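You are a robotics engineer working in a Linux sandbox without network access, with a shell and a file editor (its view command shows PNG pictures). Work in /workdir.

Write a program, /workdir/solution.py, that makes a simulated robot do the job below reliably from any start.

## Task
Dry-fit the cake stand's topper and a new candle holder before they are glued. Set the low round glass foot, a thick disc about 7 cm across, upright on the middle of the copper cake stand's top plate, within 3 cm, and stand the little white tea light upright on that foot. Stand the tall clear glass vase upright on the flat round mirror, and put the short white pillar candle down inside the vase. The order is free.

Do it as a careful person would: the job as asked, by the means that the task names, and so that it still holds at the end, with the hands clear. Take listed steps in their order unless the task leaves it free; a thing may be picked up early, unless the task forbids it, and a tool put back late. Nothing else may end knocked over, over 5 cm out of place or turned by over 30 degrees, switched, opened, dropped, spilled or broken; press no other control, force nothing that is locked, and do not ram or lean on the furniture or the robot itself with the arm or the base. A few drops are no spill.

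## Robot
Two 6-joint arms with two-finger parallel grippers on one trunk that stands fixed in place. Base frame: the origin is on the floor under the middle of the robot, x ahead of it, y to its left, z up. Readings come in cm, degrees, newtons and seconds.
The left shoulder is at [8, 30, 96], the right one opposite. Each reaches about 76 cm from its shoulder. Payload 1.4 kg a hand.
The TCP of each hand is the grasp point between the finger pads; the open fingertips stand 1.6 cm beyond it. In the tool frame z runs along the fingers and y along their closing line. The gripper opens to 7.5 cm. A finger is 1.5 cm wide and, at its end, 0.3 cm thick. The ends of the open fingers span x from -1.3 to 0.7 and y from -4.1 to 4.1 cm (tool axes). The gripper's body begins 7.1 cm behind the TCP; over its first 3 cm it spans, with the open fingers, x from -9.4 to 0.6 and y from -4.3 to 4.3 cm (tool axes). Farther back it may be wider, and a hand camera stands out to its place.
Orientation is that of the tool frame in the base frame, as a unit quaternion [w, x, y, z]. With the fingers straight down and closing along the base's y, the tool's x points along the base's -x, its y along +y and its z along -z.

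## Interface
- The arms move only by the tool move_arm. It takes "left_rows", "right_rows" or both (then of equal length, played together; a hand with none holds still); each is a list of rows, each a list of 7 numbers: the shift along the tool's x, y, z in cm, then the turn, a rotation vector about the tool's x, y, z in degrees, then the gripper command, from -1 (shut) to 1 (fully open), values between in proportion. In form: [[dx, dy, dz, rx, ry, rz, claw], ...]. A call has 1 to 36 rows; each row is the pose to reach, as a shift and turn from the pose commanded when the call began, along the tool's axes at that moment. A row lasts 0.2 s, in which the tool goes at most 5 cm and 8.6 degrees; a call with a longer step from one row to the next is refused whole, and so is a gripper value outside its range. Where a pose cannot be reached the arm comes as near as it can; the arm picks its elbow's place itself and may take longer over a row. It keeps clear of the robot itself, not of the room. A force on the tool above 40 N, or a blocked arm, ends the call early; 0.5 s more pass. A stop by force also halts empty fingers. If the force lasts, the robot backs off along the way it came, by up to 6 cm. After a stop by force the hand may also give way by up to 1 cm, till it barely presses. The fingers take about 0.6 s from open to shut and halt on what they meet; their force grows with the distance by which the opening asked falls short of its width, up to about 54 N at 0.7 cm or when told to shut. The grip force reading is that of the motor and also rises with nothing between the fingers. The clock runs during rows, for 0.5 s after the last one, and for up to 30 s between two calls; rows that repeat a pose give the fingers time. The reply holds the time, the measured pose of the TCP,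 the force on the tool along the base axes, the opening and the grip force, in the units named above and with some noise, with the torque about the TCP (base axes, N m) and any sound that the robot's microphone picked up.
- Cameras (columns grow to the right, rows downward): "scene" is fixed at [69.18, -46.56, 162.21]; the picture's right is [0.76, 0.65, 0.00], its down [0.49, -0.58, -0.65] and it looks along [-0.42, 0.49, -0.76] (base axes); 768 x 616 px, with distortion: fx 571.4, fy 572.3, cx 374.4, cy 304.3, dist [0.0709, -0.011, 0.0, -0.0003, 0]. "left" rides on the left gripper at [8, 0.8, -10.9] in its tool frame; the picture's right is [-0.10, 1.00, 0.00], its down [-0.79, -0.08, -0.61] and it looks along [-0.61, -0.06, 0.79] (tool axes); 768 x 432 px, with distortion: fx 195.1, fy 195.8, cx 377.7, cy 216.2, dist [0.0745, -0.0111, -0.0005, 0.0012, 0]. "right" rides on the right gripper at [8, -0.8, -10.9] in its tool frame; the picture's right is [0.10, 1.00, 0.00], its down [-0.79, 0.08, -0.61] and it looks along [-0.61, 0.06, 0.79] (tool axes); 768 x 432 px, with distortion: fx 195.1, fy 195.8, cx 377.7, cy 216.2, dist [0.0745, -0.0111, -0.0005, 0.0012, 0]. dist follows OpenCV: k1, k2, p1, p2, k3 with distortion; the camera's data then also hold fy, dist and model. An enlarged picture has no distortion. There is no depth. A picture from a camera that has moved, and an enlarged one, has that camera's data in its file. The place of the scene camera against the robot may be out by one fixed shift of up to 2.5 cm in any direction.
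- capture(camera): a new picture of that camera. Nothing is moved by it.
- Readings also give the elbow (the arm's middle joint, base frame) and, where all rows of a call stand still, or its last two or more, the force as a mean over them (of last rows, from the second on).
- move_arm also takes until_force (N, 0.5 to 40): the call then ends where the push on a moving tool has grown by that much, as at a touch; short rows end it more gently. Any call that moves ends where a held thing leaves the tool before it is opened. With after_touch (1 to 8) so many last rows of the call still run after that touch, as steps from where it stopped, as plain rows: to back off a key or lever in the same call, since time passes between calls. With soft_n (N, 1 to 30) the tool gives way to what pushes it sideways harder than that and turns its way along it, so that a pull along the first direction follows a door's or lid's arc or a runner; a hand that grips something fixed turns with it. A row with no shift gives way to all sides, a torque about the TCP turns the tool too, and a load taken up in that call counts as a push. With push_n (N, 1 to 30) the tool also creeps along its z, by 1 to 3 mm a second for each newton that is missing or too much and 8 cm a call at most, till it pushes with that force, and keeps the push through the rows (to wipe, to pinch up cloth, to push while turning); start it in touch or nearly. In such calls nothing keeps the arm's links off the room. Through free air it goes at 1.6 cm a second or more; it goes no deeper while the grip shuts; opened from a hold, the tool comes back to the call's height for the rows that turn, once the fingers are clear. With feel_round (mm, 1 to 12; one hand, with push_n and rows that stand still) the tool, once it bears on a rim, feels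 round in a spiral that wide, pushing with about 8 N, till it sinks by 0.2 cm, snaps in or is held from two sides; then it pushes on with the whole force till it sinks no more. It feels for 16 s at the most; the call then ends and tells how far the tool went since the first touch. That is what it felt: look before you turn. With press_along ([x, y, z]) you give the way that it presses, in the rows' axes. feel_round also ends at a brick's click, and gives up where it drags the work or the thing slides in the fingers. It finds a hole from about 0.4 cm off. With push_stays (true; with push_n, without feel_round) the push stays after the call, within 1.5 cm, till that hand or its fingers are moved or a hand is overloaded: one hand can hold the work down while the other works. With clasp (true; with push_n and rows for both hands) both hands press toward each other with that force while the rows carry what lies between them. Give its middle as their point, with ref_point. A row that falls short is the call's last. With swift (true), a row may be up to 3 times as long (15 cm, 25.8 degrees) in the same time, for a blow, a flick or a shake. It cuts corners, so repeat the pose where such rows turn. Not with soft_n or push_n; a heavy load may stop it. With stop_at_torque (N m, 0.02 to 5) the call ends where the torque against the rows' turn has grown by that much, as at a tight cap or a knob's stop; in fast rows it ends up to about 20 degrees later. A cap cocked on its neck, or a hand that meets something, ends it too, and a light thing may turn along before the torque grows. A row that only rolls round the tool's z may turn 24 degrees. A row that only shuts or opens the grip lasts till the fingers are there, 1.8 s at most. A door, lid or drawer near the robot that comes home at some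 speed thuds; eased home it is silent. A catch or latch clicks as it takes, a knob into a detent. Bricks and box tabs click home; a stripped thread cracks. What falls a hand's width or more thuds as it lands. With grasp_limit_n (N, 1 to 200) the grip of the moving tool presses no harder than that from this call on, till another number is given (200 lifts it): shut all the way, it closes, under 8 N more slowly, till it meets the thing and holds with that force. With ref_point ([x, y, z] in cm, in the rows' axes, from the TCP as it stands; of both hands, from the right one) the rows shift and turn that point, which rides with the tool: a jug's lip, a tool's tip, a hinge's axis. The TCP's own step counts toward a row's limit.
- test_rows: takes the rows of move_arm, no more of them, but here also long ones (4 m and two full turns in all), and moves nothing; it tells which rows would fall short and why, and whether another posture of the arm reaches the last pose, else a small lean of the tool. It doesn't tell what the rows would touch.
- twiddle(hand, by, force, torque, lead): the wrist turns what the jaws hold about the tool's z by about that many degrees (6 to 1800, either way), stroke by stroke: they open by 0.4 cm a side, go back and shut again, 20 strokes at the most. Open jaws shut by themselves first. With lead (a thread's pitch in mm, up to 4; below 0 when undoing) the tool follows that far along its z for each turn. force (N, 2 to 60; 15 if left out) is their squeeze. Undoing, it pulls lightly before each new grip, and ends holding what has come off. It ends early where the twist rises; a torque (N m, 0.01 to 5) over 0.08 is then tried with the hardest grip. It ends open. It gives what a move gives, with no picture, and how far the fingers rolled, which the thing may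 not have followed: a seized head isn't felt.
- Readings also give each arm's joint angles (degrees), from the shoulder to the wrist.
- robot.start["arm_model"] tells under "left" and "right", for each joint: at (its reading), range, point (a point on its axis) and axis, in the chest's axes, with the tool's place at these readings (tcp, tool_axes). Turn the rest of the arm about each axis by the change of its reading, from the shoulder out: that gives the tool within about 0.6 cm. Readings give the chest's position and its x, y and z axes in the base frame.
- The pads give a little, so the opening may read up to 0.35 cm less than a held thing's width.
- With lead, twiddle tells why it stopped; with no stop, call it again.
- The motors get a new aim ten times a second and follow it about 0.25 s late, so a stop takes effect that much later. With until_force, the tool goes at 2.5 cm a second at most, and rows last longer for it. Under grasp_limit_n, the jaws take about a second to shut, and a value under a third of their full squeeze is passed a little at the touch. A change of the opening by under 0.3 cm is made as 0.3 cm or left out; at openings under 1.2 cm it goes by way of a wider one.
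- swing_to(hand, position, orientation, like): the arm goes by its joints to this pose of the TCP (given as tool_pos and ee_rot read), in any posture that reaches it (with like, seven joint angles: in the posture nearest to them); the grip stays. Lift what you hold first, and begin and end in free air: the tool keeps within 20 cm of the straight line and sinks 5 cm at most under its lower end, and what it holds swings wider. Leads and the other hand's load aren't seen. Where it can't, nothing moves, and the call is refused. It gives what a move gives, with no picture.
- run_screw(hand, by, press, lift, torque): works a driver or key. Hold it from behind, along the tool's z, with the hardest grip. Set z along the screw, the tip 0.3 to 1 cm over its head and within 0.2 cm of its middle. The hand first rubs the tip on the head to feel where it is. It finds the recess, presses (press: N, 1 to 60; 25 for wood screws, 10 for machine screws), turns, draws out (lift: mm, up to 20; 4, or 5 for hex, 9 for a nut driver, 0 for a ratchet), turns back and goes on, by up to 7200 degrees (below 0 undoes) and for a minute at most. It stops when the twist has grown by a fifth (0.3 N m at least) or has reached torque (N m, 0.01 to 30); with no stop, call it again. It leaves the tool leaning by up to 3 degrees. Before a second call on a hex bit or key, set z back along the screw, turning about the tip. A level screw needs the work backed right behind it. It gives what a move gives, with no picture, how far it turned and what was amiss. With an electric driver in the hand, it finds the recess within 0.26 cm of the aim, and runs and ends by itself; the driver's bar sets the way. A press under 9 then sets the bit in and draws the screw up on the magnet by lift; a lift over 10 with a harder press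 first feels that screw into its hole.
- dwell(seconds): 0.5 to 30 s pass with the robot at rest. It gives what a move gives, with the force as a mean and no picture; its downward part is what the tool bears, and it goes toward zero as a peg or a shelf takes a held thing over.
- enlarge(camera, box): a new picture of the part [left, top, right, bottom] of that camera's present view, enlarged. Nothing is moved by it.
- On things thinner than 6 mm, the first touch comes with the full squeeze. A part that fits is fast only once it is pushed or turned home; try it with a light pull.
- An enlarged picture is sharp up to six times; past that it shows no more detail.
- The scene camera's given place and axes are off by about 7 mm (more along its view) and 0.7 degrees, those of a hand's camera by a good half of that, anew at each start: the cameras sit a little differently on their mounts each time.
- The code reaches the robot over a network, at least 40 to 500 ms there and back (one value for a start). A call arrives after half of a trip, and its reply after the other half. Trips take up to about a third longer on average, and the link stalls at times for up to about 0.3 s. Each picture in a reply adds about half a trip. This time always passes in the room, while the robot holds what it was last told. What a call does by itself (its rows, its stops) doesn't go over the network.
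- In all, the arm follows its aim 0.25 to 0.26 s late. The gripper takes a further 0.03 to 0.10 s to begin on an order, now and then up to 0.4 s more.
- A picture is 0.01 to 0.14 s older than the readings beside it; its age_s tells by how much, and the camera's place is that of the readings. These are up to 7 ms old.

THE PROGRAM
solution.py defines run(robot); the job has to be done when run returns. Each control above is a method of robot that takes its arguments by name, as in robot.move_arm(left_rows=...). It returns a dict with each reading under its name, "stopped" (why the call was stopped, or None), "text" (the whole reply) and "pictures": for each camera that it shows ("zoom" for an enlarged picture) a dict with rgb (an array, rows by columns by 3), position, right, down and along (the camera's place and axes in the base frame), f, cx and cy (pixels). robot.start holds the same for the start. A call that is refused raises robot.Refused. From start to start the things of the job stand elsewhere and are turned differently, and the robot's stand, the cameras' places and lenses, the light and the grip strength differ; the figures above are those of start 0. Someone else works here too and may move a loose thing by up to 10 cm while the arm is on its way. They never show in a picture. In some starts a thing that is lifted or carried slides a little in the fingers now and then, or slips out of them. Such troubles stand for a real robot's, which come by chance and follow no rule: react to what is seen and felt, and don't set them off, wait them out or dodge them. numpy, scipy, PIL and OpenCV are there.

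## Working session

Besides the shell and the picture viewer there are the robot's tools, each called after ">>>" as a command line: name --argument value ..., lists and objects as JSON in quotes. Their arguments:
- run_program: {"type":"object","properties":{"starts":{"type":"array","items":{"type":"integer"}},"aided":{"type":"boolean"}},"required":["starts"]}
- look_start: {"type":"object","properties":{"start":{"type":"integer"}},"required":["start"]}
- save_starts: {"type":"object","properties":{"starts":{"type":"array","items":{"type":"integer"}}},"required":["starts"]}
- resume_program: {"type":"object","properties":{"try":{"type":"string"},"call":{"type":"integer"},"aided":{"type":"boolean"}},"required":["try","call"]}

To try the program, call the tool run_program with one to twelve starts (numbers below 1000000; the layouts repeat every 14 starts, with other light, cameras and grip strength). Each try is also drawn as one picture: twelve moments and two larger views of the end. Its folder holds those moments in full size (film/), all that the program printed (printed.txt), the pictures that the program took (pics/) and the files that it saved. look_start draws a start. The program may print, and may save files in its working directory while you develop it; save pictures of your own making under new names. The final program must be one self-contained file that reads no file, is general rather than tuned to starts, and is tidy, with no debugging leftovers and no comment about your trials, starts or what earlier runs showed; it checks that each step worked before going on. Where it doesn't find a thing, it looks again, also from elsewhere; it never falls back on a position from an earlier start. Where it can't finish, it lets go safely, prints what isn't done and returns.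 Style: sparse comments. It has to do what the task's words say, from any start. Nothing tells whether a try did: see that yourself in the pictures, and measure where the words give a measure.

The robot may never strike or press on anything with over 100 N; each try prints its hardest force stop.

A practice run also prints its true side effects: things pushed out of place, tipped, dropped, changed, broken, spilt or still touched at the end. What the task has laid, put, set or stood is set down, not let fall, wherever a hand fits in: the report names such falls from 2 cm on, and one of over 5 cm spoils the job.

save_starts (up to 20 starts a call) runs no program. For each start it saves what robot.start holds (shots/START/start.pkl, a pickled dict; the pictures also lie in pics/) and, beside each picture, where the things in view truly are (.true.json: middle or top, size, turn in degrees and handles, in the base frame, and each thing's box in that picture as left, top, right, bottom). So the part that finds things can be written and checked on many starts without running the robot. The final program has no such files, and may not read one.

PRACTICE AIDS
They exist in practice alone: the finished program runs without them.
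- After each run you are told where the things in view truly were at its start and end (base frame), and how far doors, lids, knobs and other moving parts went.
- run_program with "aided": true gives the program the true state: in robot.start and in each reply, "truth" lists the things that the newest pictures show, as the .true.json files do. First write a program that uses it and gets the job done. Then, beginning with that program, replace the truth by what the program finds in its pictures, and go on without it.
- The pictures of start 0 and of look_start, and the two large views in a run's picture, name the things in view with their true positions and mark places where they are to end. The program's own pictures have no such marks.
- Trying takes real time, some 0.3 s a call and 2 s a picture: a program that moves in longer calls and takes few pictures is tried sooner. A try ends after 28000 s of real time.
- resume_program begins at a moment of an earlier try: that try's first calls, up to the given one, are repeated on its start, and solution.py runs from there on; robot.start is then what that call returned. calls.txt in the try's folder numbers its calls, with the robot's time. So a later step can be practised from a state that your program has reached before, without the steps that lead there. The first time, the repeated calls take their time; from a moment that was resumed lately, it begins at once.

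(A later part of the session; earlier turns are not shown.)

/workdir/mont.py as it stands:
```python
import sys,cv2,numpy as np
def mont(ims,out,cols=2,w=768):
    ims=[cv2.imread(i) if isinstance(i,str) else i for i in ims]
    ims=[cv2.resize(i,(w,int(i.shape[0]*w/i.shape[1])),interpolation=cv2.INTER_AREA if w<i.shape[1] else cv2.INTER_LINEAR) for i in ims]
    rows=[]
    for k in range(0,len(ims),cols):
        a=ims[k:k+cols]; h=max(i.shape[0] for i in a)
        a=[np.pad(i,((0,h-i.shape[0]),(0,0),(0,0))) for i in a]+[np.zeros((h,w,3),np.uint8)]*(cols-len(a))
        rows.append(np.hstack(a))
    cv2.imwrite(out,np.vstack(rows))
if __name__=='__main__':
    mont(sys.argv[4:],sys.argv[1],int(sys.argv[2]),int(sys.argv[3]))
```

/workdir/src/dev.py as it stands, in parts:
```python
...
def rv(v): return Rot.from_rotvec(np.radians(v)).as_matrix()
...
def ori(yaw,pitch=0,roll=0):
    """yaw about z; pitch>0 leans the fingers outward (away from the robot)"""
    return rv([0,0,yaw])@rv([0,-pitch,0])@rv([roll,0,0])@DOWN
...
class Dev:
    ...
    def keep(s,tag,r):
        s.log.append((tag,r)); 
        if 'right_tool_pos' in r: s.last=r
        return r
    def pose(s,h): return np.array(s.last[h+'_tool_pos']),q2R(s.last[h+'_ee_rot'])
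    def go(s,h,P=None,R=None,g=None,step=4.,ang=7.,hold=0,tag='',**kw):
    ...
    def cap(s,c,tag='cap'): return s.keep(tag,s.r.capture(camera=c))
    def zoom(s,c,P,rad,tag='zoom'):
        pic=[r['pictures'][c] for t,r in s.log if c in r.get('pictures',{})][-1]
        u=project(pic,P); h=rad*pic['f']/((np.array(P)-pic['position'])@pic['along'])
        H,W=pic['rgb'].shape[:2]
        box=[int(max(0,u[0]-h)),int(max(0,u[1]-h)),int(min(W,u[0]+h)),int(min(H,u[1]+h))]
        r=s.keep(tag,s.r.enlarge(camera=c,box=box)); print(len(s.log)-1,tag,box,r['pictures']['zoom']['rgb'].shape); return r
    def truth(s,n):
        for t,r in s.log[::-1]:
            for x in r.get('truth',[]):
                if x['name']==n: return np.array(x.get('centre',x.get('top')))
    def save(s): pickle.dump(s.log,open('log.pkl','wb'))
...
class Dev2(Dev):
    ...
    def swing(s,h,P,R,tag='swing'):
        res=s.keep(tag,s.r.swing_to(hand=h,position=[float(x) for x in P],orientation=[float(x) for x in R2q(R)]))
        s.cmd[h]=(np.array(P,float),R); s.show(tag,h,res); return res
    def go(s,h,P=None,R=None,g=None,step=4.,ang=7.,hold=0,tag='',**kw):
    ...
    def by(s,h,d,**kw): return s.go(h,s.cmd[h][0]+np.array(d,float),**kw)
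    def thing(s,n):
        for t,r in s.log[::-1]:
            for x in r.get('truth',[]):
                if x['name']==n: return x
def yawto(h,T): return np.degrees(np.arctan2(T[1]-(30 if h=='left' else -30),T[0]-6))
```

>>> resume_program --try "runs/004_start4" --call 47 --aided true

```text
start 4: the program ran to its end; ended at 37 s after 6 calls; force stops 0; side effects: none; picture: runs/005_start4/film.png
truly, at the start (base frame, cm): glass foot middle [46.5, 4.7, 77.2], turned -144.0 degrees; cake stand's top plate top [34.8, 16.8, 97.6], turned -45.0 degrees; tea light middle [33.3, -2.1, 77.8], turned 149.0 degrees; glass foot's top top [46.5, 4.7, 78.5], turned -144.0 degrees; glass vase middle [49.8, -29.3, 85.0], turned -37.0 degrees; round mirror top [38.9, -10.6, 76.3], turned -45.0 degrees; short pillar candle middle [53.2, -3.5, 80.7], turned -127.0 degrees; loaded glue stick middle [43.2, 32.2, 77.6], slid to 0.0 (shut 0.0, open 9.6); glue gun switch middle [46.7, 33.8, 79.0], slid to 0.6 (shut 0.0, open 0.6); cake stand middle [34.9, 16.6, 87.5], turned -45.0 degrees; glue gun middle [51.6, 35.7, 77.3], turned -9.0 degrees; glue gun trigger middle [49.7, 35.2, 77.3], turned to -0.0 degrees (shut 0.0, open 17.0); wire stand middle [55.8, 32.2, 77.4], turned to -0.0 degrees (shut 0.0, open 75.0); tall candle holder middle [61.5, 33.4, 87.8], turned -5.0 degrees; short candle holder middle [60.9, 24.4, 85.8], turned -25.0 degrees; round mirror middle [38.9, -10.6, 76.1], turned -45.0 degrees
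truly, at the end (base frame, cm): glass foot middle [46.5, 4.7, 77.2], turned -144.0 degrees; cake stand's top plate top [34.8, 16.8, 97.6], turned -45.0 degrees; tea light middle [33.3, -2.1, 77.8], turned 149.0 degrees; glass foot's top top [46.5, 4.7, 78.5], turned -144.0 degrees; glass vase middle [49.7, -29.3, 85.0], turned -37.0 degrees; round mirror top [38.9, -10.6, 76.3], turned -45.0 degrees; short pillar candle middle [49.1, -29.1, 81.6], turned -154.0 degrees; loaded glue stick middle [43.2, 32.2, 77.6], slid to 0.0 (shut 0.0, open 9.6); glue gun switch middle [46.7, 33.8, 79.0], slid to 0.6 (shut 0.0, open 0.6); cake stand middle [34.9, 16.6, 87.5], turned -45.0 degrees; glue gun middle [51.6, 35.7, 77.3], turned -9.0 degrees; glue gun trigger middle [49.7, 35.2, 77.3], turned to -0.0 degrees (shut 0.0, open 17.0); wire stand middle [55.8, 32.2, 77.4], turned to -0.0 degrees (shut 0.0, open 75.0); tall candle holder middle [61.5, 33.4, 87.8], turned -5.0 degrees; short candle holder middle [60.9, 24.4, 85.8], turned -25.0 degrees; bead trim middle [38.3, 3.5, 77.2]
truly, parts that move: loaded glue stick slides from 0 (shut) to 96 (open) mm: 0 at the start, 0 to 0 on the way, 0 at the end; glue gun switch slides from 0 (shut) to 6 (open) mm: 6 at the start, 6 to 6 on the way, 6 at the end; glue gun trigger turns from 0 (shut) to 17 (open) degrees: -0 at the start, -0 to -0 on the way, -0 at the end; wire stand turns from 0 (shut) to 75 (open) degrees: -0 at the start, -0 to -0 on the way, -0 at the end
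1  right t 33.7 cmd [ 50.5 -28.9  95.5] err [-0.6  -0.25 -1.18] rot [-0.2  2.7 -0.2] F [4.7, -0.4, -0.4] w 6.06 0.1 
time: 33.7
left_tool_pos: [39.65, 30.07, 88.77]
left_ee_rot: [-0.001, 0.0, 1.0, -0.004]
left_wrist_force: [0.2, 0.4, -0.2]
left_mean force: [-0.06, -0.08, 0.17]
left_ft_torque: [0.0, -0.01, 0.0]
left_grip_width: 7.5
left_grip_force: 0.1
left_joint angles: [-0.2, 26.5, 0.0, 93.0, 60.6, 89.6, -0.3]
left_elbow: [19.79, 30.09, 119.6]
right_tool_pos: [49.9, -29.15, 94.32]
right_ee_rot: [0.193, -0.007, 0.981, 0.0]
right_wrist_force: [4.7, -0.4, -0.4]
right_mean force: [5.92, -0.26, -0.42]
right_ft_torque: [-0.08, 0.1, 0.0]
right_grip_width: 6.06
right_grip_force: 0.1
right_joint angles: [1.2, 26.2, 0.0, 80.8, 50.6, 90.4, 0.3]
right_elbow: [19.7, -29.71, 119.71]
right joints allow a turn about the tool's z of: [120.0, -120.0]
chest position: [-0.01, -0.01, 96.0]
chest axes: [[1.0, 0.0, 0.0], [0.0, 1.0, 0.0], [0.0, 0.0, 1.0]]
{'name': 'short pillar candle', 'centre': [49.1, -29.1, 81.6], 'size': [5.8, 5.8, 9.4], 'yaw': -154.0, 'tilt': 0, 'foot_top_z': [76.9, 86.3]} {'name': 'glass vase', 'centre': [49.7, -29.3, 85.0], 'size': [8.2, 8.2, 18.0], 'yaw': -37.0, 'tilt': 0, 'foot_top_z': [76.0, 94.0]}
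3  right t 35.8 cmd [ 50.5 -28.9  95.5] err [-0.27 -0.24 -0.86] rot [-0.2  1.6 -0.3] F [0.8, -0.5, -1.0] w 4.76 0.1 
4  right t 36.8 cmd [ 50.5 -28.9 102.5] err [ 0.02 -0.18  0.19] rot [-0.1 -0.4 -0.3] F [-8.6, -0.7, -5.2] w 4.76 0.0 
{'name': 'short pillar candle', 'centre': [49.1, -29.1, 81.6], 'size': [5.8, 5.8, 9.4], 'yaw': -154.0, 'tilt': 0, 'foot_top_z': [76.9, 86.3]} {'name': 'glass vase', 'centre': [49.7, -29.3, 85.0], 'size': [8.2, 8.2, 18.0], 'yaw': -37.0, 'tilt': 0, 'foot_top_z': [76.0, 94.0]}
6 zoom [129, 272, 297, 440] (614, 768, 3)
```

```bash
cd /workdir; cat > src/e4.py <<'E'
def run(robot):
    d=Dev2(robot); h='right'
    try:
        C=d.truth('short pillar candle'); V=d.truth('glass vase'); F=d.truth('glass foot')
        d.go(h,[30,-30,101],ori(0,15))
        yc=yawto(h,C); pit=22
        d.swing(h,[34,-18,101],ori(yc,pit))
        d.go(h,[C[0],C[1],92],ori(yc,pit),g=-1)
        d.cap(h); d.zoom(h,F,5)
        for k in range(9):
            r=d.go(h,[C[0],C[1],88-0.4*k],hold=2); print(r['right_tool_pos'],r['right_mean force'])
        d.zoom('scene',C+[0,0,4],5)
        d.go(h,[C[0],C[1],89],g=-0.5)
        d.go(h,[C[0],C[1],85.8],hold=1)
        d.go(h,g=-1,hold=3)
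        d.zoom('scene',C+[0,0,4],5)
        d.by(h,[0,0,3]); d.cap('scene'); print(d.thing('short pillar candle'))
        d.by(h,[0,0,-3]); d.go(h,g=-0.4,hold=2); d.by(h,[0,0,3])
        u=ori(yc,pit)[:,1]
        d.go(h,np.array([C[0],C[1],89])-2.6*u)
        d.go(h,np.array([C[0],C[1],85.8])-2.6*u,hold=1)
        d.zoom('scene',C+[0,0,4],5)
        d.go(h,g=-1,hold=3)
        d.by(h,[0,0,3]); d.cap('scene'); print(d.thing('short pillar candle'))
        d.zoom('scene',C+[0,0,4],8)
        d.by(h,[0,0,-3]); d.go(h,g=-0.4,hold=2); d.by(h,[0,0,8],g=1)
        d.go(h,[42,-6,92],ori(55,30))
        d.go(h,[42.5,-3.5,80.5],ori(55,45))
        d.cap(h); d.zoom(h,F,5); d.zoom(h,d.truth('cake stand'),14)
        d.cap('scene'); d.zoom('scene',d.pose(h)[0]+[-8,-8,10],22)
    finally: d.save()
E
cat src/dev.py src/e4.py > solution.py
```

```text
(no output)
```

>>> run_program --starts '[4]' --aided true

```text
start 4: the program ran to its end; ended at 37 s after 41 calls; force stops 0; side effects: none; picture: runs/006_start4/film.png
truly, at the start (base frame, cm): glass foot middle [46.5, 4.7, 77.2], turned -144.0 degrees; cake stand's top plate top [34.8, 16.8, 97.6], turned -45.0 degrees; tea light middle [33.3, -2.1, 77.8], turned 149.0 degrees; glass foot's top top [46.5, 4.7, 78.5], turned -144.0 degrees; glass vase middle [49.8, -29.3, 85.0], turned -37.0 degrees; round mirror top [38.9, -10.6, 76.3], turned -45.0 degrees; short pillar candle middle [53.2, -3.5, 80.7], turned -127.0 degrees; loaded glue stick middle [43.2, 32.2, 77.6], slid to 0.0 (shut 0.0, open 9.6); glue gun switch middle [46.7, 33.8, 79.0], slid to 0.6 (shut 0.0, open 0.6); cake stand middle [34.9, 16.6, 87.5], turned -45.0 degrees; glue gun middle [51.6, 35.7, 77.3], turned -9.0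 degrees; glue gun trigger middle [49.7, 35.2, 77.3], turned to -0.0 degrees (shut 0.0, open 17.0); wire stand middle [55.8, 32.2, 77.4], turned to -0.0 degrees (shut 0.0, open 75.0); tall candle holder middle [61.5, 33.4, 87.8], turned -5.0 degrees; short candle holder middle [60.9, 24.4, 85.8], turned -25.0 degrees; round mirror middle [38.9, -10.6, 76.1], turned -45.0 degrees
truly, at the end (base frame, cm): glass foot middle [46.5, 4.7, 77.2], turned -144.0 degrees; cake stand's top plate top [34.8, 16.8, 97.6], turned -45.0 degrees; tea light middle [33.3, -2.1, 77.8], turned 149.0 degrees; glass foot's top top [46.5, 4.7, 78.5], turned -144.0 degrees; glass vase middle [49.8, -29.3, 85.0], turned -37.0 degrees; round mirror top [38.9, -10.6, 76.3], turned -45.0 degrees; short pillar candle middle [53.1, -3.5, 80.7], turned -127.0 degrees; round mirror middle [38.9, -10.6, 76.1], turned -45.0 degrees; bead trim middle [38.3, 3.5, 77.2]; loaded glue stick middle [43.2, 32.2, 77.6], slid to 0.0 (shut 0.0, open 9.6); glue gun switch middle [46.7, 33.8, 79.0], slid to 0.6 (shut 0.0, open 0.6); cake stand middle [34.9, 16.6, 87.5], turned -45.0 degrees; glue gun middle [51.6, 35.7, 77.3], turned -9.0 degrees; glue gun trigger middle [49.7, 35.2, 77.3], turned to -0.0 degrees (shut 0.0, open 17.0); wire stand middle [55.8, 32.2, 77.4], turned to -0.0 degrees (shut 0.0, open 75.0); gem middle [63.1, -2.4, 76.7], turned -123.0 degrees
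truly, parts that move: loaded glue stick slides from 0 (shut) to 96 (open) mm: 0 at the start, 0 to 0 on the way, 0 at the end; glue gun switch slides from 0 (shut) to 6 (open) mm: 6 at the start, 6 to 6 on the way, 6 at the end; glue gun trigger turns from 0 (shut) to 17 (open) degrees: -0 at the start, -0 to -0 on the way, -0 at the end; wire stand turns from 0 (shut) to 75 (open) degrees: -0 at the start, -0 to -0 on the way, -0 at the end
6, 7.0] w 0.0 37.9 
[53.73, -3.31, 86.75] [2.23, 1.05, 6.26]
15 zoom [252, 435, 337, 521] (614, 768, 3)
16  right t 17.1 cmd [53.2 -3.5 89. ] err [ 0.11 -0.11  0.28] rot [ 0.2 -0.5  0.1] F [-0.5, -2.2, 0.2] w 1.9 0.0 
17  right t 18.1 cmd [53.2 -3.5 85.8] err [0.36 0.05 1.07] rot [ 0.7 -1.   0.2] F [4.4, 1.8, 3.7] w 1.9 0.1 
18  right t 19.8 cmd [53.2 -3.5 85.8] err [0.38 0.35 1.08] rot [ 1.3 -1.2  0.2] F [3.4, 1.2, 4.2] w 0.0 43.5 
19 zoom [252, 435, 337, 521] (614, 768, 3)
20  right t 20.8 cmd [53.2 -3.5 88.8] err [0.05 0.13 0.52] rot [ 0.9 -0.4  0.2] F [-9.7, -5.8, -2.3] w 0.0 43.8 
{'name': 'short pillar candle', 'centre': [53.2, -3.5, 80.7], 'size': [5.8, 5.8, 9.4], 'yaw': -127.0, 'tilt': 0, 'foot_top_z': [76.0, 85.4]}
22  right t 21.8 cmd [53.2 -3.5 85.8] err [0.41 0.28 1.07] rot [ 1.3 -1.2  0.2] F [5.9, 2.7, 1.3] w 0.0 43.7 
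23  right t 23.6 cmd [53.2 -3.5 85.8] err [0.44 0.35 1.22] rot [ 1.6 -1.3  0.2] F [1.8, 0.5, 0.3] w 2.2 0.0 
24  right t 24.4 cmd [53.2 -3.5 88.8] err [-0.03  0.03  0.14] rot [0.4 0.  0.2] F [-7.6, -4.3, -2.4] w 2.2 0.0 
25  right t 25.2 cmd [54.47 -5.77 89.  ] err [0.04 0.14 0.48] rot [ 0.2 -0.6  0.1] F [-9.6, -3.8, -1.6] w 2.2 0.1 
26  right t 26.3 cmd [54.47 -5.77 85.8 ] err [0.43 0.32 1.1 ] rot [ 0.6 -1.4  0. ] F [5.8, 2.9, 5.0] w 2.2 0.1 
27 zoom [252, 435, 337, 521] (614, 768, 3)
28  right t 28.1 cmd [54.47 -5.77 85.8 ] err [0.42 0.45 1.08] rot [ 1.1 -1.5  0.1] F [5.0, 2.3, 3.8] w 0.0 44.0 
29  right t 28.9 cmd [54.47 -5.77 88.8 ] err [-0.11  0.21  0.35] rot [ 0.5 -0.3  0.1] F [-5.0, -1.5, -0.9] w 0.0 43.7 
{'name': 'short pillar candle', 'centre': [53.1, -3.5, 80.7], 'size': [5.8, 5.8, 9.4], 'yaw': -127.0, 'tilt': 0, 'foot_top_z': [76.0, 85.4]}
31 zoom [226, 410, 363, 546] (614, 768, 3)
32  right t 30.1 cmd [54.47 -5.77 85.8 ] err [0.24 0.3  1.09] rot [ 0.7 -1.   0.2] F [9.3, 4.2, 3.0] w 0.0 43.6 
33  right t 32.0 cmd [54.47 -5.77 85.8 ] err [0.26 0.39 1.18] rot [ 0.6 -1.1  0. ] F [2.2, 1.9, 0.6] w 2.2 0.1 
UNREACHABLE [54.47285444 -5.76712187 93.8       ] None
34  right t 33.2 cmd [54.47 -5.77 93.8 ] err [-0.1   0.05 -0.53] rot [ 0.2 -0.4 -0. ] F [-5.4, -2.2, -0.3] w 7.5 0.0 
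35  right t 34.8 cmd [42. -6. 92.] err [-0.03 -0.18 -1.05] rot [-0.4  0.3 -0.5] F [5.0, 2.7, 1.0] w 7.5 0.1 
36  right t 36.0 cmd [42.5 -3.5 80.5] err [ 0.23 -0.21 -0.06] rot [-0.3 -0.8 -0.5] F [0.2, -0.8, 3.6] w 7.5 0.0 
38 zoom [347, 153, 432, 238] (435, 768, 3)
39 zoom [403, 186, 617, 400] (435, 768, 3)
41 zoom [208, 179, 537, 508] (614, 768, 3)
```

```bash
cd /workdir; head -24 runs/006_start4/printed.txt | cut -c1-200; P=runs/006_start4/pics; python3 mont.py v/a.png 3 600 $(ls $P/*zoom.png | sed -e '3d;5d')
```

```text
1  right t 1.4 cmd [ 30. -30. 101.] err [ 0.    0.25 -0.34] rot [0.3 0.5 0.3] F [0.0, -1.0, -3.1] w 7.5 0.0 
2 swing right t 2.5 cmd [ 34. -18. 101.] err [-0.26 -0.21 -0.08] rot [-0.4  0.4 -0.7] F [-1.9, -2.4, -0.9] w 7.5 0.0 
3  right t 4.5 cmd [53.2 -3.5 92. ] err [ 0.1  -0.05  0.55] rot [ 0.6 -0.3  0.4] F [-9.1, -5.4, -2.3] w 0.0 38.2 
5 zoom [442, 26, 539, 122] (435, 768, 3)
6  right t 6.1 cmd [53.2 -3.5 88. ] err [ 0.08 -0.02 -0.37] rot [0.2 0.5 0.1] F [8.1, 4.4, 1.9] w 0.0 38.0 
[53.28, -3.52, 87.63] [7.03, 3.35, 0.43]
7  right t 7.3 cmd [53.2 -3.5 87.6] err [-0.02 -0.09 -0.28] rot [0.  0.7 0.1] F [2.8, 1.2, 0.9] w 0.0 38.5 
[53.18, -3.59, 87.32] [2.54, 1.03, 0.83]
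8  right t 8.5 cmd [53.2 -3.5 87.2] err [ 0.07 -0.04  0.03] rot [0.1 0.3 0.1] F [7.5, 3.8, 2.9] w 0.0 37.9 
[53.27, -3.54, 87.23] [8.05, 4.03, 3.15]
9  right t 9.8 cmd [53.2 -3.5 86.8] err [0.09 0.   0.4 ] rot [0.3 0.  0.1] F [5.8, 2.9, 3.6] w 0.0 37.9 
[53.29, -3.5, 87.2] [7.45, 3.13, 3.52]
10  right t 11.0 cmd [53.2 -3.5 86.4] err [0.17 0.01 0.72] rot [ 0.5 -0.4  0.1] F [6.7, 2.7, 4.2] w 0.0 38.0 
[53.37, -3.49, 87.12] [6.21, 2.71, 4.62]
11  right t 12.2 cmd [53.2 -3.5 86. ] err [0.22 0.06 1.11] rot [ 0.6 -0.6  0.1] F [5.3, 2.6, 5.4] w 0.0 37.9 
[53.42, -3.44, 87.11] [5.41, 2.05, 5.32]
12  right t 13.5 cmd [53.2 -3.5 85.6] err [0.37 0.14 1.5 ] rot [ 1.  -1.1  0.1] F [4.7, 2.6, 4.7] w 0.0 37.2 
[53.57, -3.36, 87.1] [7.05, 3.09, 5.97]
13  right t 14.7 cmd [53.2 -3.5 85.2] err [0.5  0.19 1.62] rot [ 1.2 -1.6  0.1] F [3.0, 1.3, 5.2] w 0.0 37.5 
[53.7, -3.31, 86.82] [2.94, 1.19, 4.94]
14  right t 15.9 cmd [53.2 -3.5 84.8] err [0.53 0.19 1.95] rot [ 1.2 -1.7  0.1] F [2.5, 1.6, 7.0] w 0.0 37.9 
[53.73, -3.31, 86.75] [2.23, 1.05, 6.26]
15 zoom [252, 435, 337, 521] (614, 768, 3)
16  right t 17.1 cmd [53.2 -3.5 89. ] err [ 0.11 -0.11  0.28] rot [ 0.2 -0.5  0.1] F [-0.5, -2.2, 0.2] w 1.9 0.0 
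```

View /workdir/v/a.png

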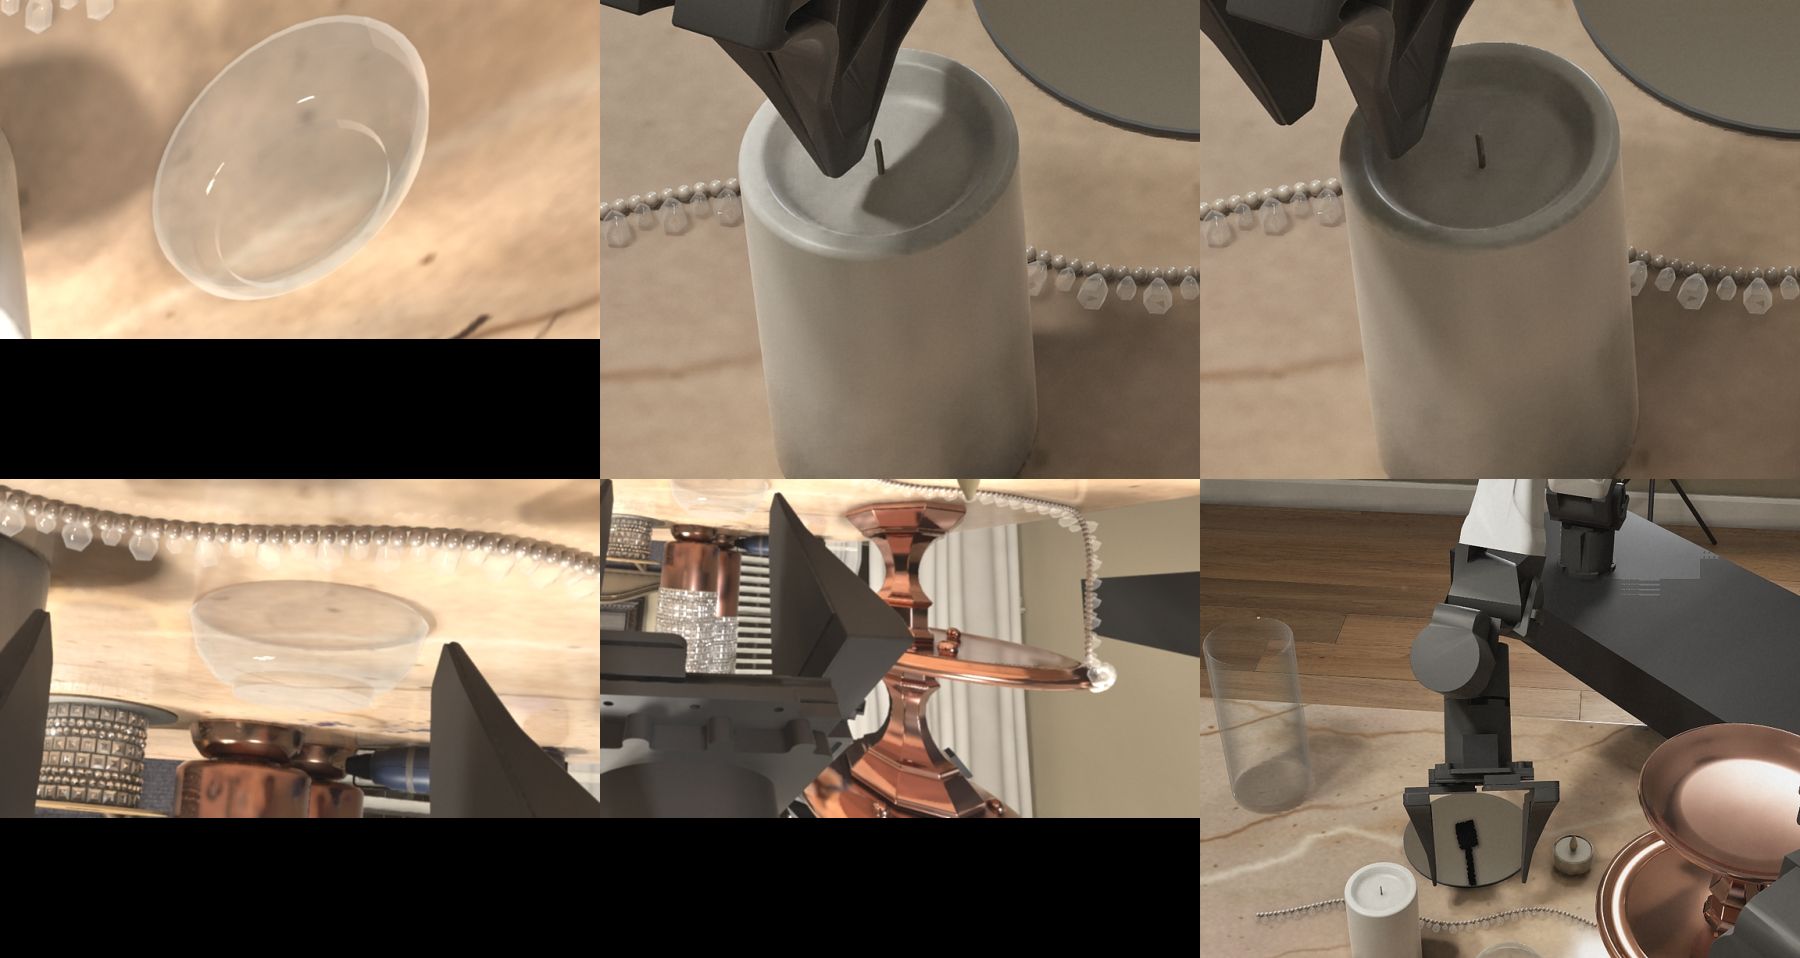

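```bash
cd /workdir; cat > src/e5.py <<'E'
def run(robot):
    d=Dev2(robot); h='right'
    try:
        F=d.truth('glass foot')
        d.go(h,[30,-30,101],ori(0,15))
        yc=yawto(h,F); pit=36
        d.swing(h,[34,-18,101],ori(yc,pit))
        d.go(h,[F[0],F[1],90],ori(yc,pit))
        d.cap(h); d.zoom(h,F,8)
        for z in (79.3,78.7,78.1,77.6):
            d.go(h,[F[0],F[1],83],g=1)
            d.go(h,[F[0],F[1],z],hold=1)
            d.cap(h); d.zoom(h,F,6)
            r=d.go(h,g=-1,hold=3,grasp_limit_n=20); print(r['right_tool_pos'],d.thing('glass foot'))
            d.cap('scene'); d.zoom('scene',F,7)
            r=d.by(h,[0,0,2.5],hold=2); d.cap('scene'); print(d.thing('glass foot'))
            d.by(h,[0,0,-2.5],step=1); d.go(h,g=1,hold=2)
            d.cap('scene'); F=d.truth('glass foot')
        d.by(h,[0,0,8])
    finally: d.save()
E
cat src/dev.py src/e5.py > solution.py
```

```text
(no output)
```

>>> run_program --starts '[2]' --aided true

```text
start 2: the program ran to its end; ended at 54 s after 54 calls; force stops 0; side effects: none; picture: runs/007_start2/film.png
truly, at the start (base frame, cm): glass foot middle [54.5, 6.9, 77.2], turned -6.0 degrees; cake stand's top plate top [38.5, 20.3, 97.6], turned -46.0 degrees; tea light middle [29.1, -3.8, 77.8], turned 120.0 degrees; glass foot's top top [54.5, 6.9, 78.5], turned -6.0 degrees; glass vase middle [47.2, -23.5, 85.0], turned 8.0 degrees; round mirror top [42.4, -7.1, 76.3], turned -45.0 degrees; short pillar candle middle [64.3, -7.7, 80.7], turned -53.0 degrees; cake stand middle [38.5, 20.1, 87.5], turned -46.0 degrees; loaded glue stick middle [46.7, 35.7, 77.6], slid to 0.0 (shut 0.0, open 9.6); glue gun switch middle [50.2, 37.4, 79.0], slid to 0.6 (shut 0.0, open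 0.6); glue gun middle [55.2, 39.2, 77.3], turned -9.0 degrees; glue gun trigger middle [53.2, 38.8, 77.3], turned to -0.0 degrees (shut 0.0, open 17.0); wire stand middle [59.3, 35.8, 77.4], turned to -0.0 degrees (shut 0.0, open 75.0); short candle holder middle [64.5, 27.9, 85.8], turned -25.0 degrees; bead trim middle [41.9, 7.0, 77.2]; tall candle holder middle [65.1, 36.9, 87.8], turned -5.0 degrees
truly, at the end (base frame, cm): glass foot middle [54.3, 5.6, 77.2], turned -6.0 degrees; cake stand's top plate top [38.5, 20.3, 97.6], turned -46.0 degrees; tea light middle [29.1, -3.8, 77.8], turned 120.0 degrees; glass foot's top top [54.3, 5.6, 78.5], turned -6.0 degrees; glass vase middle [47.2, -23.5, 85.0], turned 8.0 degrees; round mirror top [42.4, -7.1, 76.3], turned -45.0 degrees; short pillar candle middle [64.3, -7.7, 80.7], turned -53.0 degrees; cake stand middle [38.5, 20.1, 87.5], turned -46.0 degrees; bead trim middle [41.9, 7.0, 77.2]; loaded glue stick middle [46.7, 35.7, 77.6], slid to 0.0 (shut 0.0, open 9.6); gem middle [66.7, 1.1, 76.7], turned -123.0 degrees; glue gun switch middle [50.2, 37.4, 79.0], slid to 0.6 (shut 0.0, open 0.6); gem middle [70.0, 4.4, 76.7], turned -122.0 degrees; glue gun middle [55.2, 39.2, 77.3], turned -9.0 degrees; round mirror middle [42.4, -7.1, 76.1], turned -45.0 degrees; gem middle [70.2, -1.9, 76.7], turned -81.0 degrees
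truly, parts that move: loaded glue stick slides from 0 (shut) to 96 (open) mm: 0 at the start, 0 to 0 on the way, 0 at the end; glue gun switch slides from 0 (shut) to 6 (open) mm: 6 at the start, 6 to 6 on the way, 6 at the end; glue gun trigger turns from 0 (shut) to 17 (open) degrees: -0 at the start, -0 to -0 on the way, -0 at the end; wire stand turns from 0 (shut) to 75 (open) degrees: -0 at the start, -0 to -0 on the way, -0 at the end
ze': [7.2, 7.2, 2.4], 'yaw': -5.0, 'tilt': 1, 'foot_top_z': [76.0, 78.6]}
27  right t 29.8 cmd [54.4  6.2 78.7] err [0.39 0.54 1.58] rot [ 1.1 -1.4  0.2] F [6.3, 5.6, 3.1] w 3.98 17.0 
28  right t 31.7 cmd [54.4  6.2 78.7] err [0.32 0.63 1.63] rot [ 1.1 -1.3  0.4] F [0.2, -0.3, -0.3] w 7.46 0.0 
30  right t 33.1 cmd [54.3  6.  83. ] err [-0.47 -0.17 -1.51] rot [-1.   1.2  0.1] F [-1.1, -0.4, -2.9] w 7.46 0.1 
31  right t 34.3 cmd [54.3  6.  78.1] err [0.36 0.45 1.35] rot [ 0.8 -1.   0. ] F [-0.2, 0.8, 1.9] w 7.46 0.0 
33 zoom [291, 90, 465, 264] (435, 768, 3)
34  right t 37.0 cmd [54.3  6.  78.1] err [0.11 0.31 0.84] rot [ 0.5 -0.5  0.1] F [-6.7, -3.4, 1.2] w 6.59 16.7 
[54.41, 6.31, 78.94] {'name': 'glass foot', 'centre': [54.4, 5.9, 77.2], 'size': [7.2, 7.2, 2.4], 'yaw': -5.0, 'tilt': 0, 'foot_top_z': [76.0, 78.5]}
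36 zoom [374, 433, 473, 532] (614, 768, 3)
37  right t 38.8 cmd [54.3  6.  80.6] err [-0.4 -0.1 -1.5] rot [-0.7  1.1  0.2] F [-0.5, 0.8, -3.2] w 6.59 16.6 
{'name': 'glass foot', 'centre': [53.8, 5.5, 77.2], 'size': [7.2, 7.2, 2.4], 'yaw': -5.0, 'tilt': 0, 'foot_top_z': [76.0, 78.5]}
39  right t 40.4 cmd [54.3  6.  78.1] err [0.04 0.19 0.88] rot [ 0.3 -0.1  0.2] F [-1.8, -0.9, 2.0] w 6.58 16.4 
40  right t 41.9 cmd [54.3  6.  78.1] err [-0.04  0.15  0.38] rot [ 0.3 -0.2  0.1] F [-1.8, -0.4, 0.7] w 7.48 0.0 
42  right t 43.3 cmd [54.3  5.8 83. ] err [-0.34 -0.08 -1.01] rot [-0.6  0.9  0.1] F [-7.2, -5.4, -1.4] w 7.48 0.2 
43  right t 44.6 cmd [54.3  5.8 77.6] err [0.3  0.41 1.27] rot [ 0.6 -0.7  0. ] F [0.2, 0.7, 1.2] w 7.48 0.1 
45 zoom [290, 98, 464, 272] (435, 768, 3)
46  right t 47.1 cmd [54.3  5.8 77.6] err [0.32 0.43 1.07] rot [ 0.8 -0.6  0.1] F [-1.5, -0.5, 1.7] w 6.78 17.1 
[54.62, 6.23, 78.67] {'name': 'glass foot', 'centre': [54.4, 5.7, 77.2], 'size': [7.2, 7.2, 2.4], 'yaw': -6.0, 'tilt': 0, 'foot_top_z': [76.0, 78.5]}
48 zoom [373, 433, 472, 532] (614, 768, 3)
49  right t 49.0 cmd [54.3  5.8 80.1] err [-0.33  0.08 -1.35] rot [-0.4  0.8  0.2] F [-3.7, -3.0, -2.2] w 6.78 16.9 
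{'name': 'glass foot', 'centre': [53.7, 5.2, 77.2], 'size': [7.2, 7.2, 2.4], 'yaw': -6.0, 'tilt': 0, 'foot_top_z': [76.0, 78.5]}
51  right t 50.6 cmd [54.3  5.8 77.6] err [0.15 0.35 1.09] rot [ 0.6 -0.6  0. ] F [-2.1, -0.3, 2.3] w 6.78 15.6 
52  right t 52.3 cmd [54.3  5.8 77.6] err [0.13 0.29 0.99] rot [ 0.6 -0.5  0.2] F [2.5, 1.9, 1.6] w 7.48 0.1 
54  right t 53.7 cmd [54.3  5.8 85.6] err [-0.18 -0.11 -0.8 ] rot [-0.2  0.7  0.1] F [0.3, -0.8, -1.7] w 7.48 0.0
```

```bash
cd /workdir; head -32 runs/007_start2/printed.txt | cut -c1-200; P=runs/007_start2/pics; python3 mont.py v/a.png 3 520 $(ls $P/*zoom.png | sed -n '2p;4p;6p')  $(ls $P/*zoom.png | sed -n '3p;5p;7p')
```

```text
1  right t 1.4 cmd [ 30. -30. 101.] err [ 0.05 -0.14 -0.38] rot [-0.2  0.6  0.1] F [-0.7, -0.4, -2.9] w 7.5 0.2 
2 swing right t 2.6 cmd [ 34. -18. 101.] err [ 0.11 -0.02  0.03] rot [-0.3  0.3 -0.4] F [4.0, 0.4, 3.0] w 7.5 0.0 
3  right t 5.1 cmd [54.5  6.9 90. ] err [ 0.01 -0.12  0.45] rot [ 0.4 -0.1  0.2] F [-10.8, -8.3, -3.0] w 7.5 0.0 
5 zoom [296, 0, 478, 152] (435, 768, 3)
6  right t 6.7 cmd [54.5  6.9 83. ] err [0.44 0.1  1.11] rot [ 1.  -0.8  0.1] F [1.6, 1.4, 2.7] w 7.5 0.0 
7  right t 7.8 cmd [54.5  6.9 79.3] err [ 0.2  -0.04  0.78] rot [ 0.5 -0.2  0. ] F [-1.4, -0.3, 0.5] w 7.5 0.1 
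9 zoom [298, 89, 464, 255] (435, 768, 3)
10  right t 12.4 cmd [54.5  6.9 79.3] err [0.54 0.3  1.02] rot [ 1.3 -1.1  0.3] F [-4.0, -2.6, 1.0] w 4.05 16.6 
[55.04, 7.2, 80.32] {'name': 'glass foot', 'centre': [54.7, 6.6, 77.3], 'size': [7.2, 7.2, 2.4], 'yaw': -7.0, 'tilt': 1, 'foot_top_z': [76.0, 78.6]}
12 zoom [381, 435, 480, 534] (614, 768, 3)
13  right t 14.3 cmd [54.5  6.9 81.8] err [-0.12 -0.14 -1.34] rot [-0.2  0.5  0.4] F [9.3, 7.5, -2.8] w 3.95 16.8 
{'name': 'glass foot', 'centre': [54.0, 5.9, 77.2], 'size': [7.2, 7.2, 2.4], 'yaw': -5.0, 'tilt': 0, 'foot_top_z': [76.0, 78.5]}
15  right t 16.5 cmd [54.5  6.9 79.3] err [0.33 0.1  0.98] rot [ 0.7 -0.6  0.2] F [-9.1, -7.6, 1.2] w 3.91 16.6 
16  right t 18.8 cmd [54.5  6.9 79.3] err [0.3  0.2  1.09] rot [ 0.8 -0.7  0.3] F [0.0, 0.0, -1.0] w 7.5 0.0 
18  right t 19.9 cmd [54.4  6.2 83. ] err [-0.22  0.16 -0.92] rot [-0.2  0.5  0.2] F [10.6, 8.1, -0.5] w 7.5 0.1 
19  right t 21.2 cmd [54.4  6.2 78.7] err [0.13 0.45 1.41] rot [ 0.9 -0.9  0.2] F [-5.1, -3.6, 1.9] w 7.5 0.0 
21 zoom [291, 86, 460, 255] (435, 768, 3)
22  right t 25.7 cmd [54.4  6.2 78.7] err [0.48 0.66 1.53] rot [ 1.5 -1.7  0.3] F [1.7, 1.5, 2.2] w 4.0 16.5 
[54.88, 6.86, 80.23] {'name': 'glass foot', 'centre': [54.5, 6.2, 77.3], 'size': [7.2, 7.2, 2.4], 'yaw': -5.0, 'tilt': 1, 'foot_top_z': [76.0, 78.6]}
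24 zoom [376, 434, 475, 533] (614, 768, 3)
25  right t 28.0 cmd [54.4  6.2 81.2] err [-0.25  0.09 -0.83] rot [-0.3  0.5  0.4] F [-1.9, -1.9, -2.5] w 3.98 16.7 
{'name': 'glass foot', 'centre': [53.6, 5.5, 77.3], 'size': [7.2, 7.2, 2.4], 'yaw': -5.0, 'tilt': 1, 'foot_top_z': [76.0, 78.6]}
27  right t 29.8 cmd [54.4  6.2 78.7] err [0.39 0.54 1.58] rot [ 1.1 -1.4  0.2] F [6.3, 5.6, 3.1] w 3.98 17.0 
28  right t 31.7 cmd [54.4  6.2 78.7] err [0.32 0.63 1.63] rot [ 1.1 -1.3  0.4] F [0.2, -0.3, -0.3] w 7.46 0.0 
30  right t 33.1 cmd [54.3  6.  83. ] err [-0.47 -0.17 -1.51] rot [-1.   1.2  0.1] F [-1.1, -0.4, -2.9] w 7.46 0.1 
31  right t 34.3 cmd [54.3  6.  78.1] err [0.36 0.45 1.35] rot [ 0.8 -1.   0. ] F [-0.2, 0.8, 1.9] w 7.46 0.0 
33 zoom [291, 90, 465, 264] (435, 768, 3)
34  right t 37.0 cmd [54.3  6.  78.1] err [0.11 0.31 0.84] rot [ 0.5 -0.5  0.1] F [-6.7, -3.4, 1.2] w 6.59 16.7 
[54.41, 6.31, 78.94] {'name': 'glass foot', 'centre': [54.4, 5.9, 77.2], 'size': [7.2, 7.2, 2.4], 'yaw': -5.0, 'tilt': 0, 'foot_top_z': [76.0, 78.5]}
36 zoom [374, 433, 473, 532] (614, 768, 3)
37  right t 38.8 cmd [54.3  6.  80.6] err [-0.4 -0.1 -1.5] rot [-0.7  1.1  0.2] F [-0.5, 0.8, -3.2] w 6.59 16.6 
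{'name': 'glass foot', 'centre': [53.8, 5.5, 77.2], 'size': [7.2, 7.2, 2.4], 'yaw': -5.0, 'tilt': 0, 'foot_top_z': [76.0, 78.5]}
```

View /workdir/v/a.png

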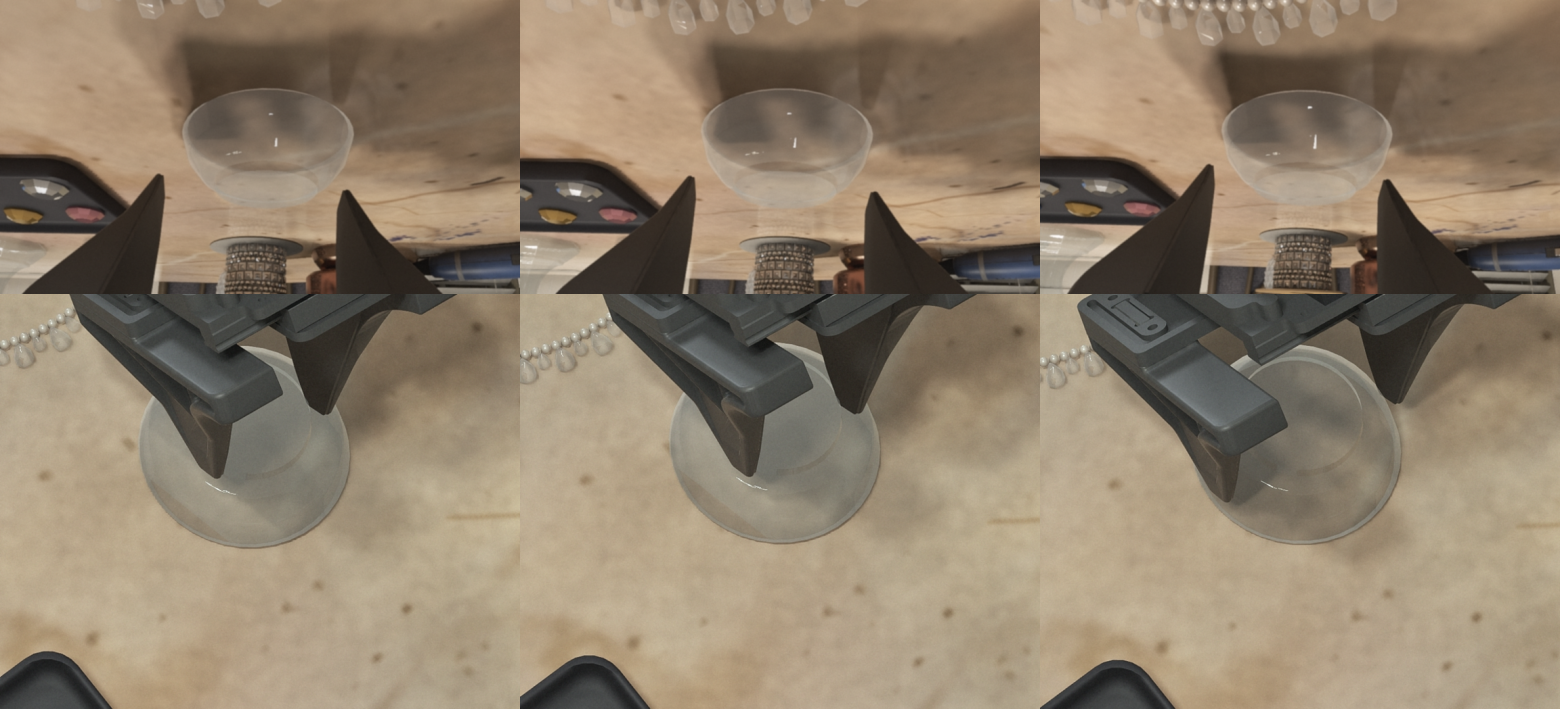

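```bash
cd /workdir; cat > src/e6.py <<'E'
def run(robot):
    d=Dev2(robot); rng=np.random.default_rng(1)
    try:
        S=d.truth('cake stand'); M=d.truth('round mirror')
        d.by('left',[-1,9,0]); d.go('left',[28,42,101],ori(20,15))
        d.swing('left',[22,48,106],ori(45,25))
        h='right'
        d.go(h,[30,-32,101],ori(0,15))
        d.swing(h,[20,-48,106],ori(-45,25))
        d.cap('scene')
        for box in ([192,154,480,385],[460,154,748,385],[192,385,480,616],[460,385,748,616]):
            d.keep('tile',robot.enlarge(camera='scene',box=box))
        d.swing(h,[30,-30,104],ori(0,20))
        d.swing(h,[34,-18,103],ori(25,20))
        for P,pit,spin in (([M[0],M[1],100],22,0),([M[0],M[1],88],10,0),([M[0]-3,M[1]+4,84],5,40),([M[0]+2,M[1],88],20,-50),([M[0],M[1],102],30,-80),([M[0]+14,M[1]+6,100],50,0),([M[0]+10,M[1]+12,92],40,0),([M[0]+8,M[1]+8,100],40,60),([M[0]-6,M[1]-2,104],20,0)):
            R=rv([0,0,spin])@ori(yawto(h,P),0) if False else ori(yawto(h,P),pit)@rv([0,0,spin])
            d.go(h,P,R,tag='pose'); d.cap(h)
            for st in ([0,0,.5],[0,0,.5],[0,0,.5],[0,0,.5],[0,0,.5],[0,0,-.5],[0,0,-.5],[0,0,-.5],[0,0,-.5],[0,0,-.5]) if spin==0 else ([.4,0,0],[.4,0,0],[0,.4,0],[0,.4,0],[-.4,0,0],[-.4,0,0],[0,-.4,0],[0,-.4,0]):
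                d.by(h,st,tag='step')
            d.cap(h)
        d.swing(h,[30,-30,104],ori(0,20)); d.swing(h,[20,-48,106],ori(-45,25))
        h='left'
        d.swing(h,[30,34,110],ori(8,35))
        for P,pit,spin in (([S[0],S[1],108],30,0),([S[0]-4,S[1]-18,108],35,0),([S[0]+6,S[1]-20,106],45,0),([S[0]-4,S[1]-24,100],25,40),([S[0]-8,S[1]-22,92],10,0),([S[0]-8,S[1]-22,106],30,-50),([S[0],S[1],108],30,60)):
            R=ori(yawto(h,P),pit)@rv([0,0,spin])
            d.go(h,P,R,tag='pose'); d.cap(h)
            for k in range(4): d.by(h,rng.normal(0,.6,3),tag='step')
            d.cap(h)
    finally: d.save()
E
cat src/dev.py src/e6.py > solution.py
```

```text
(no output)
```

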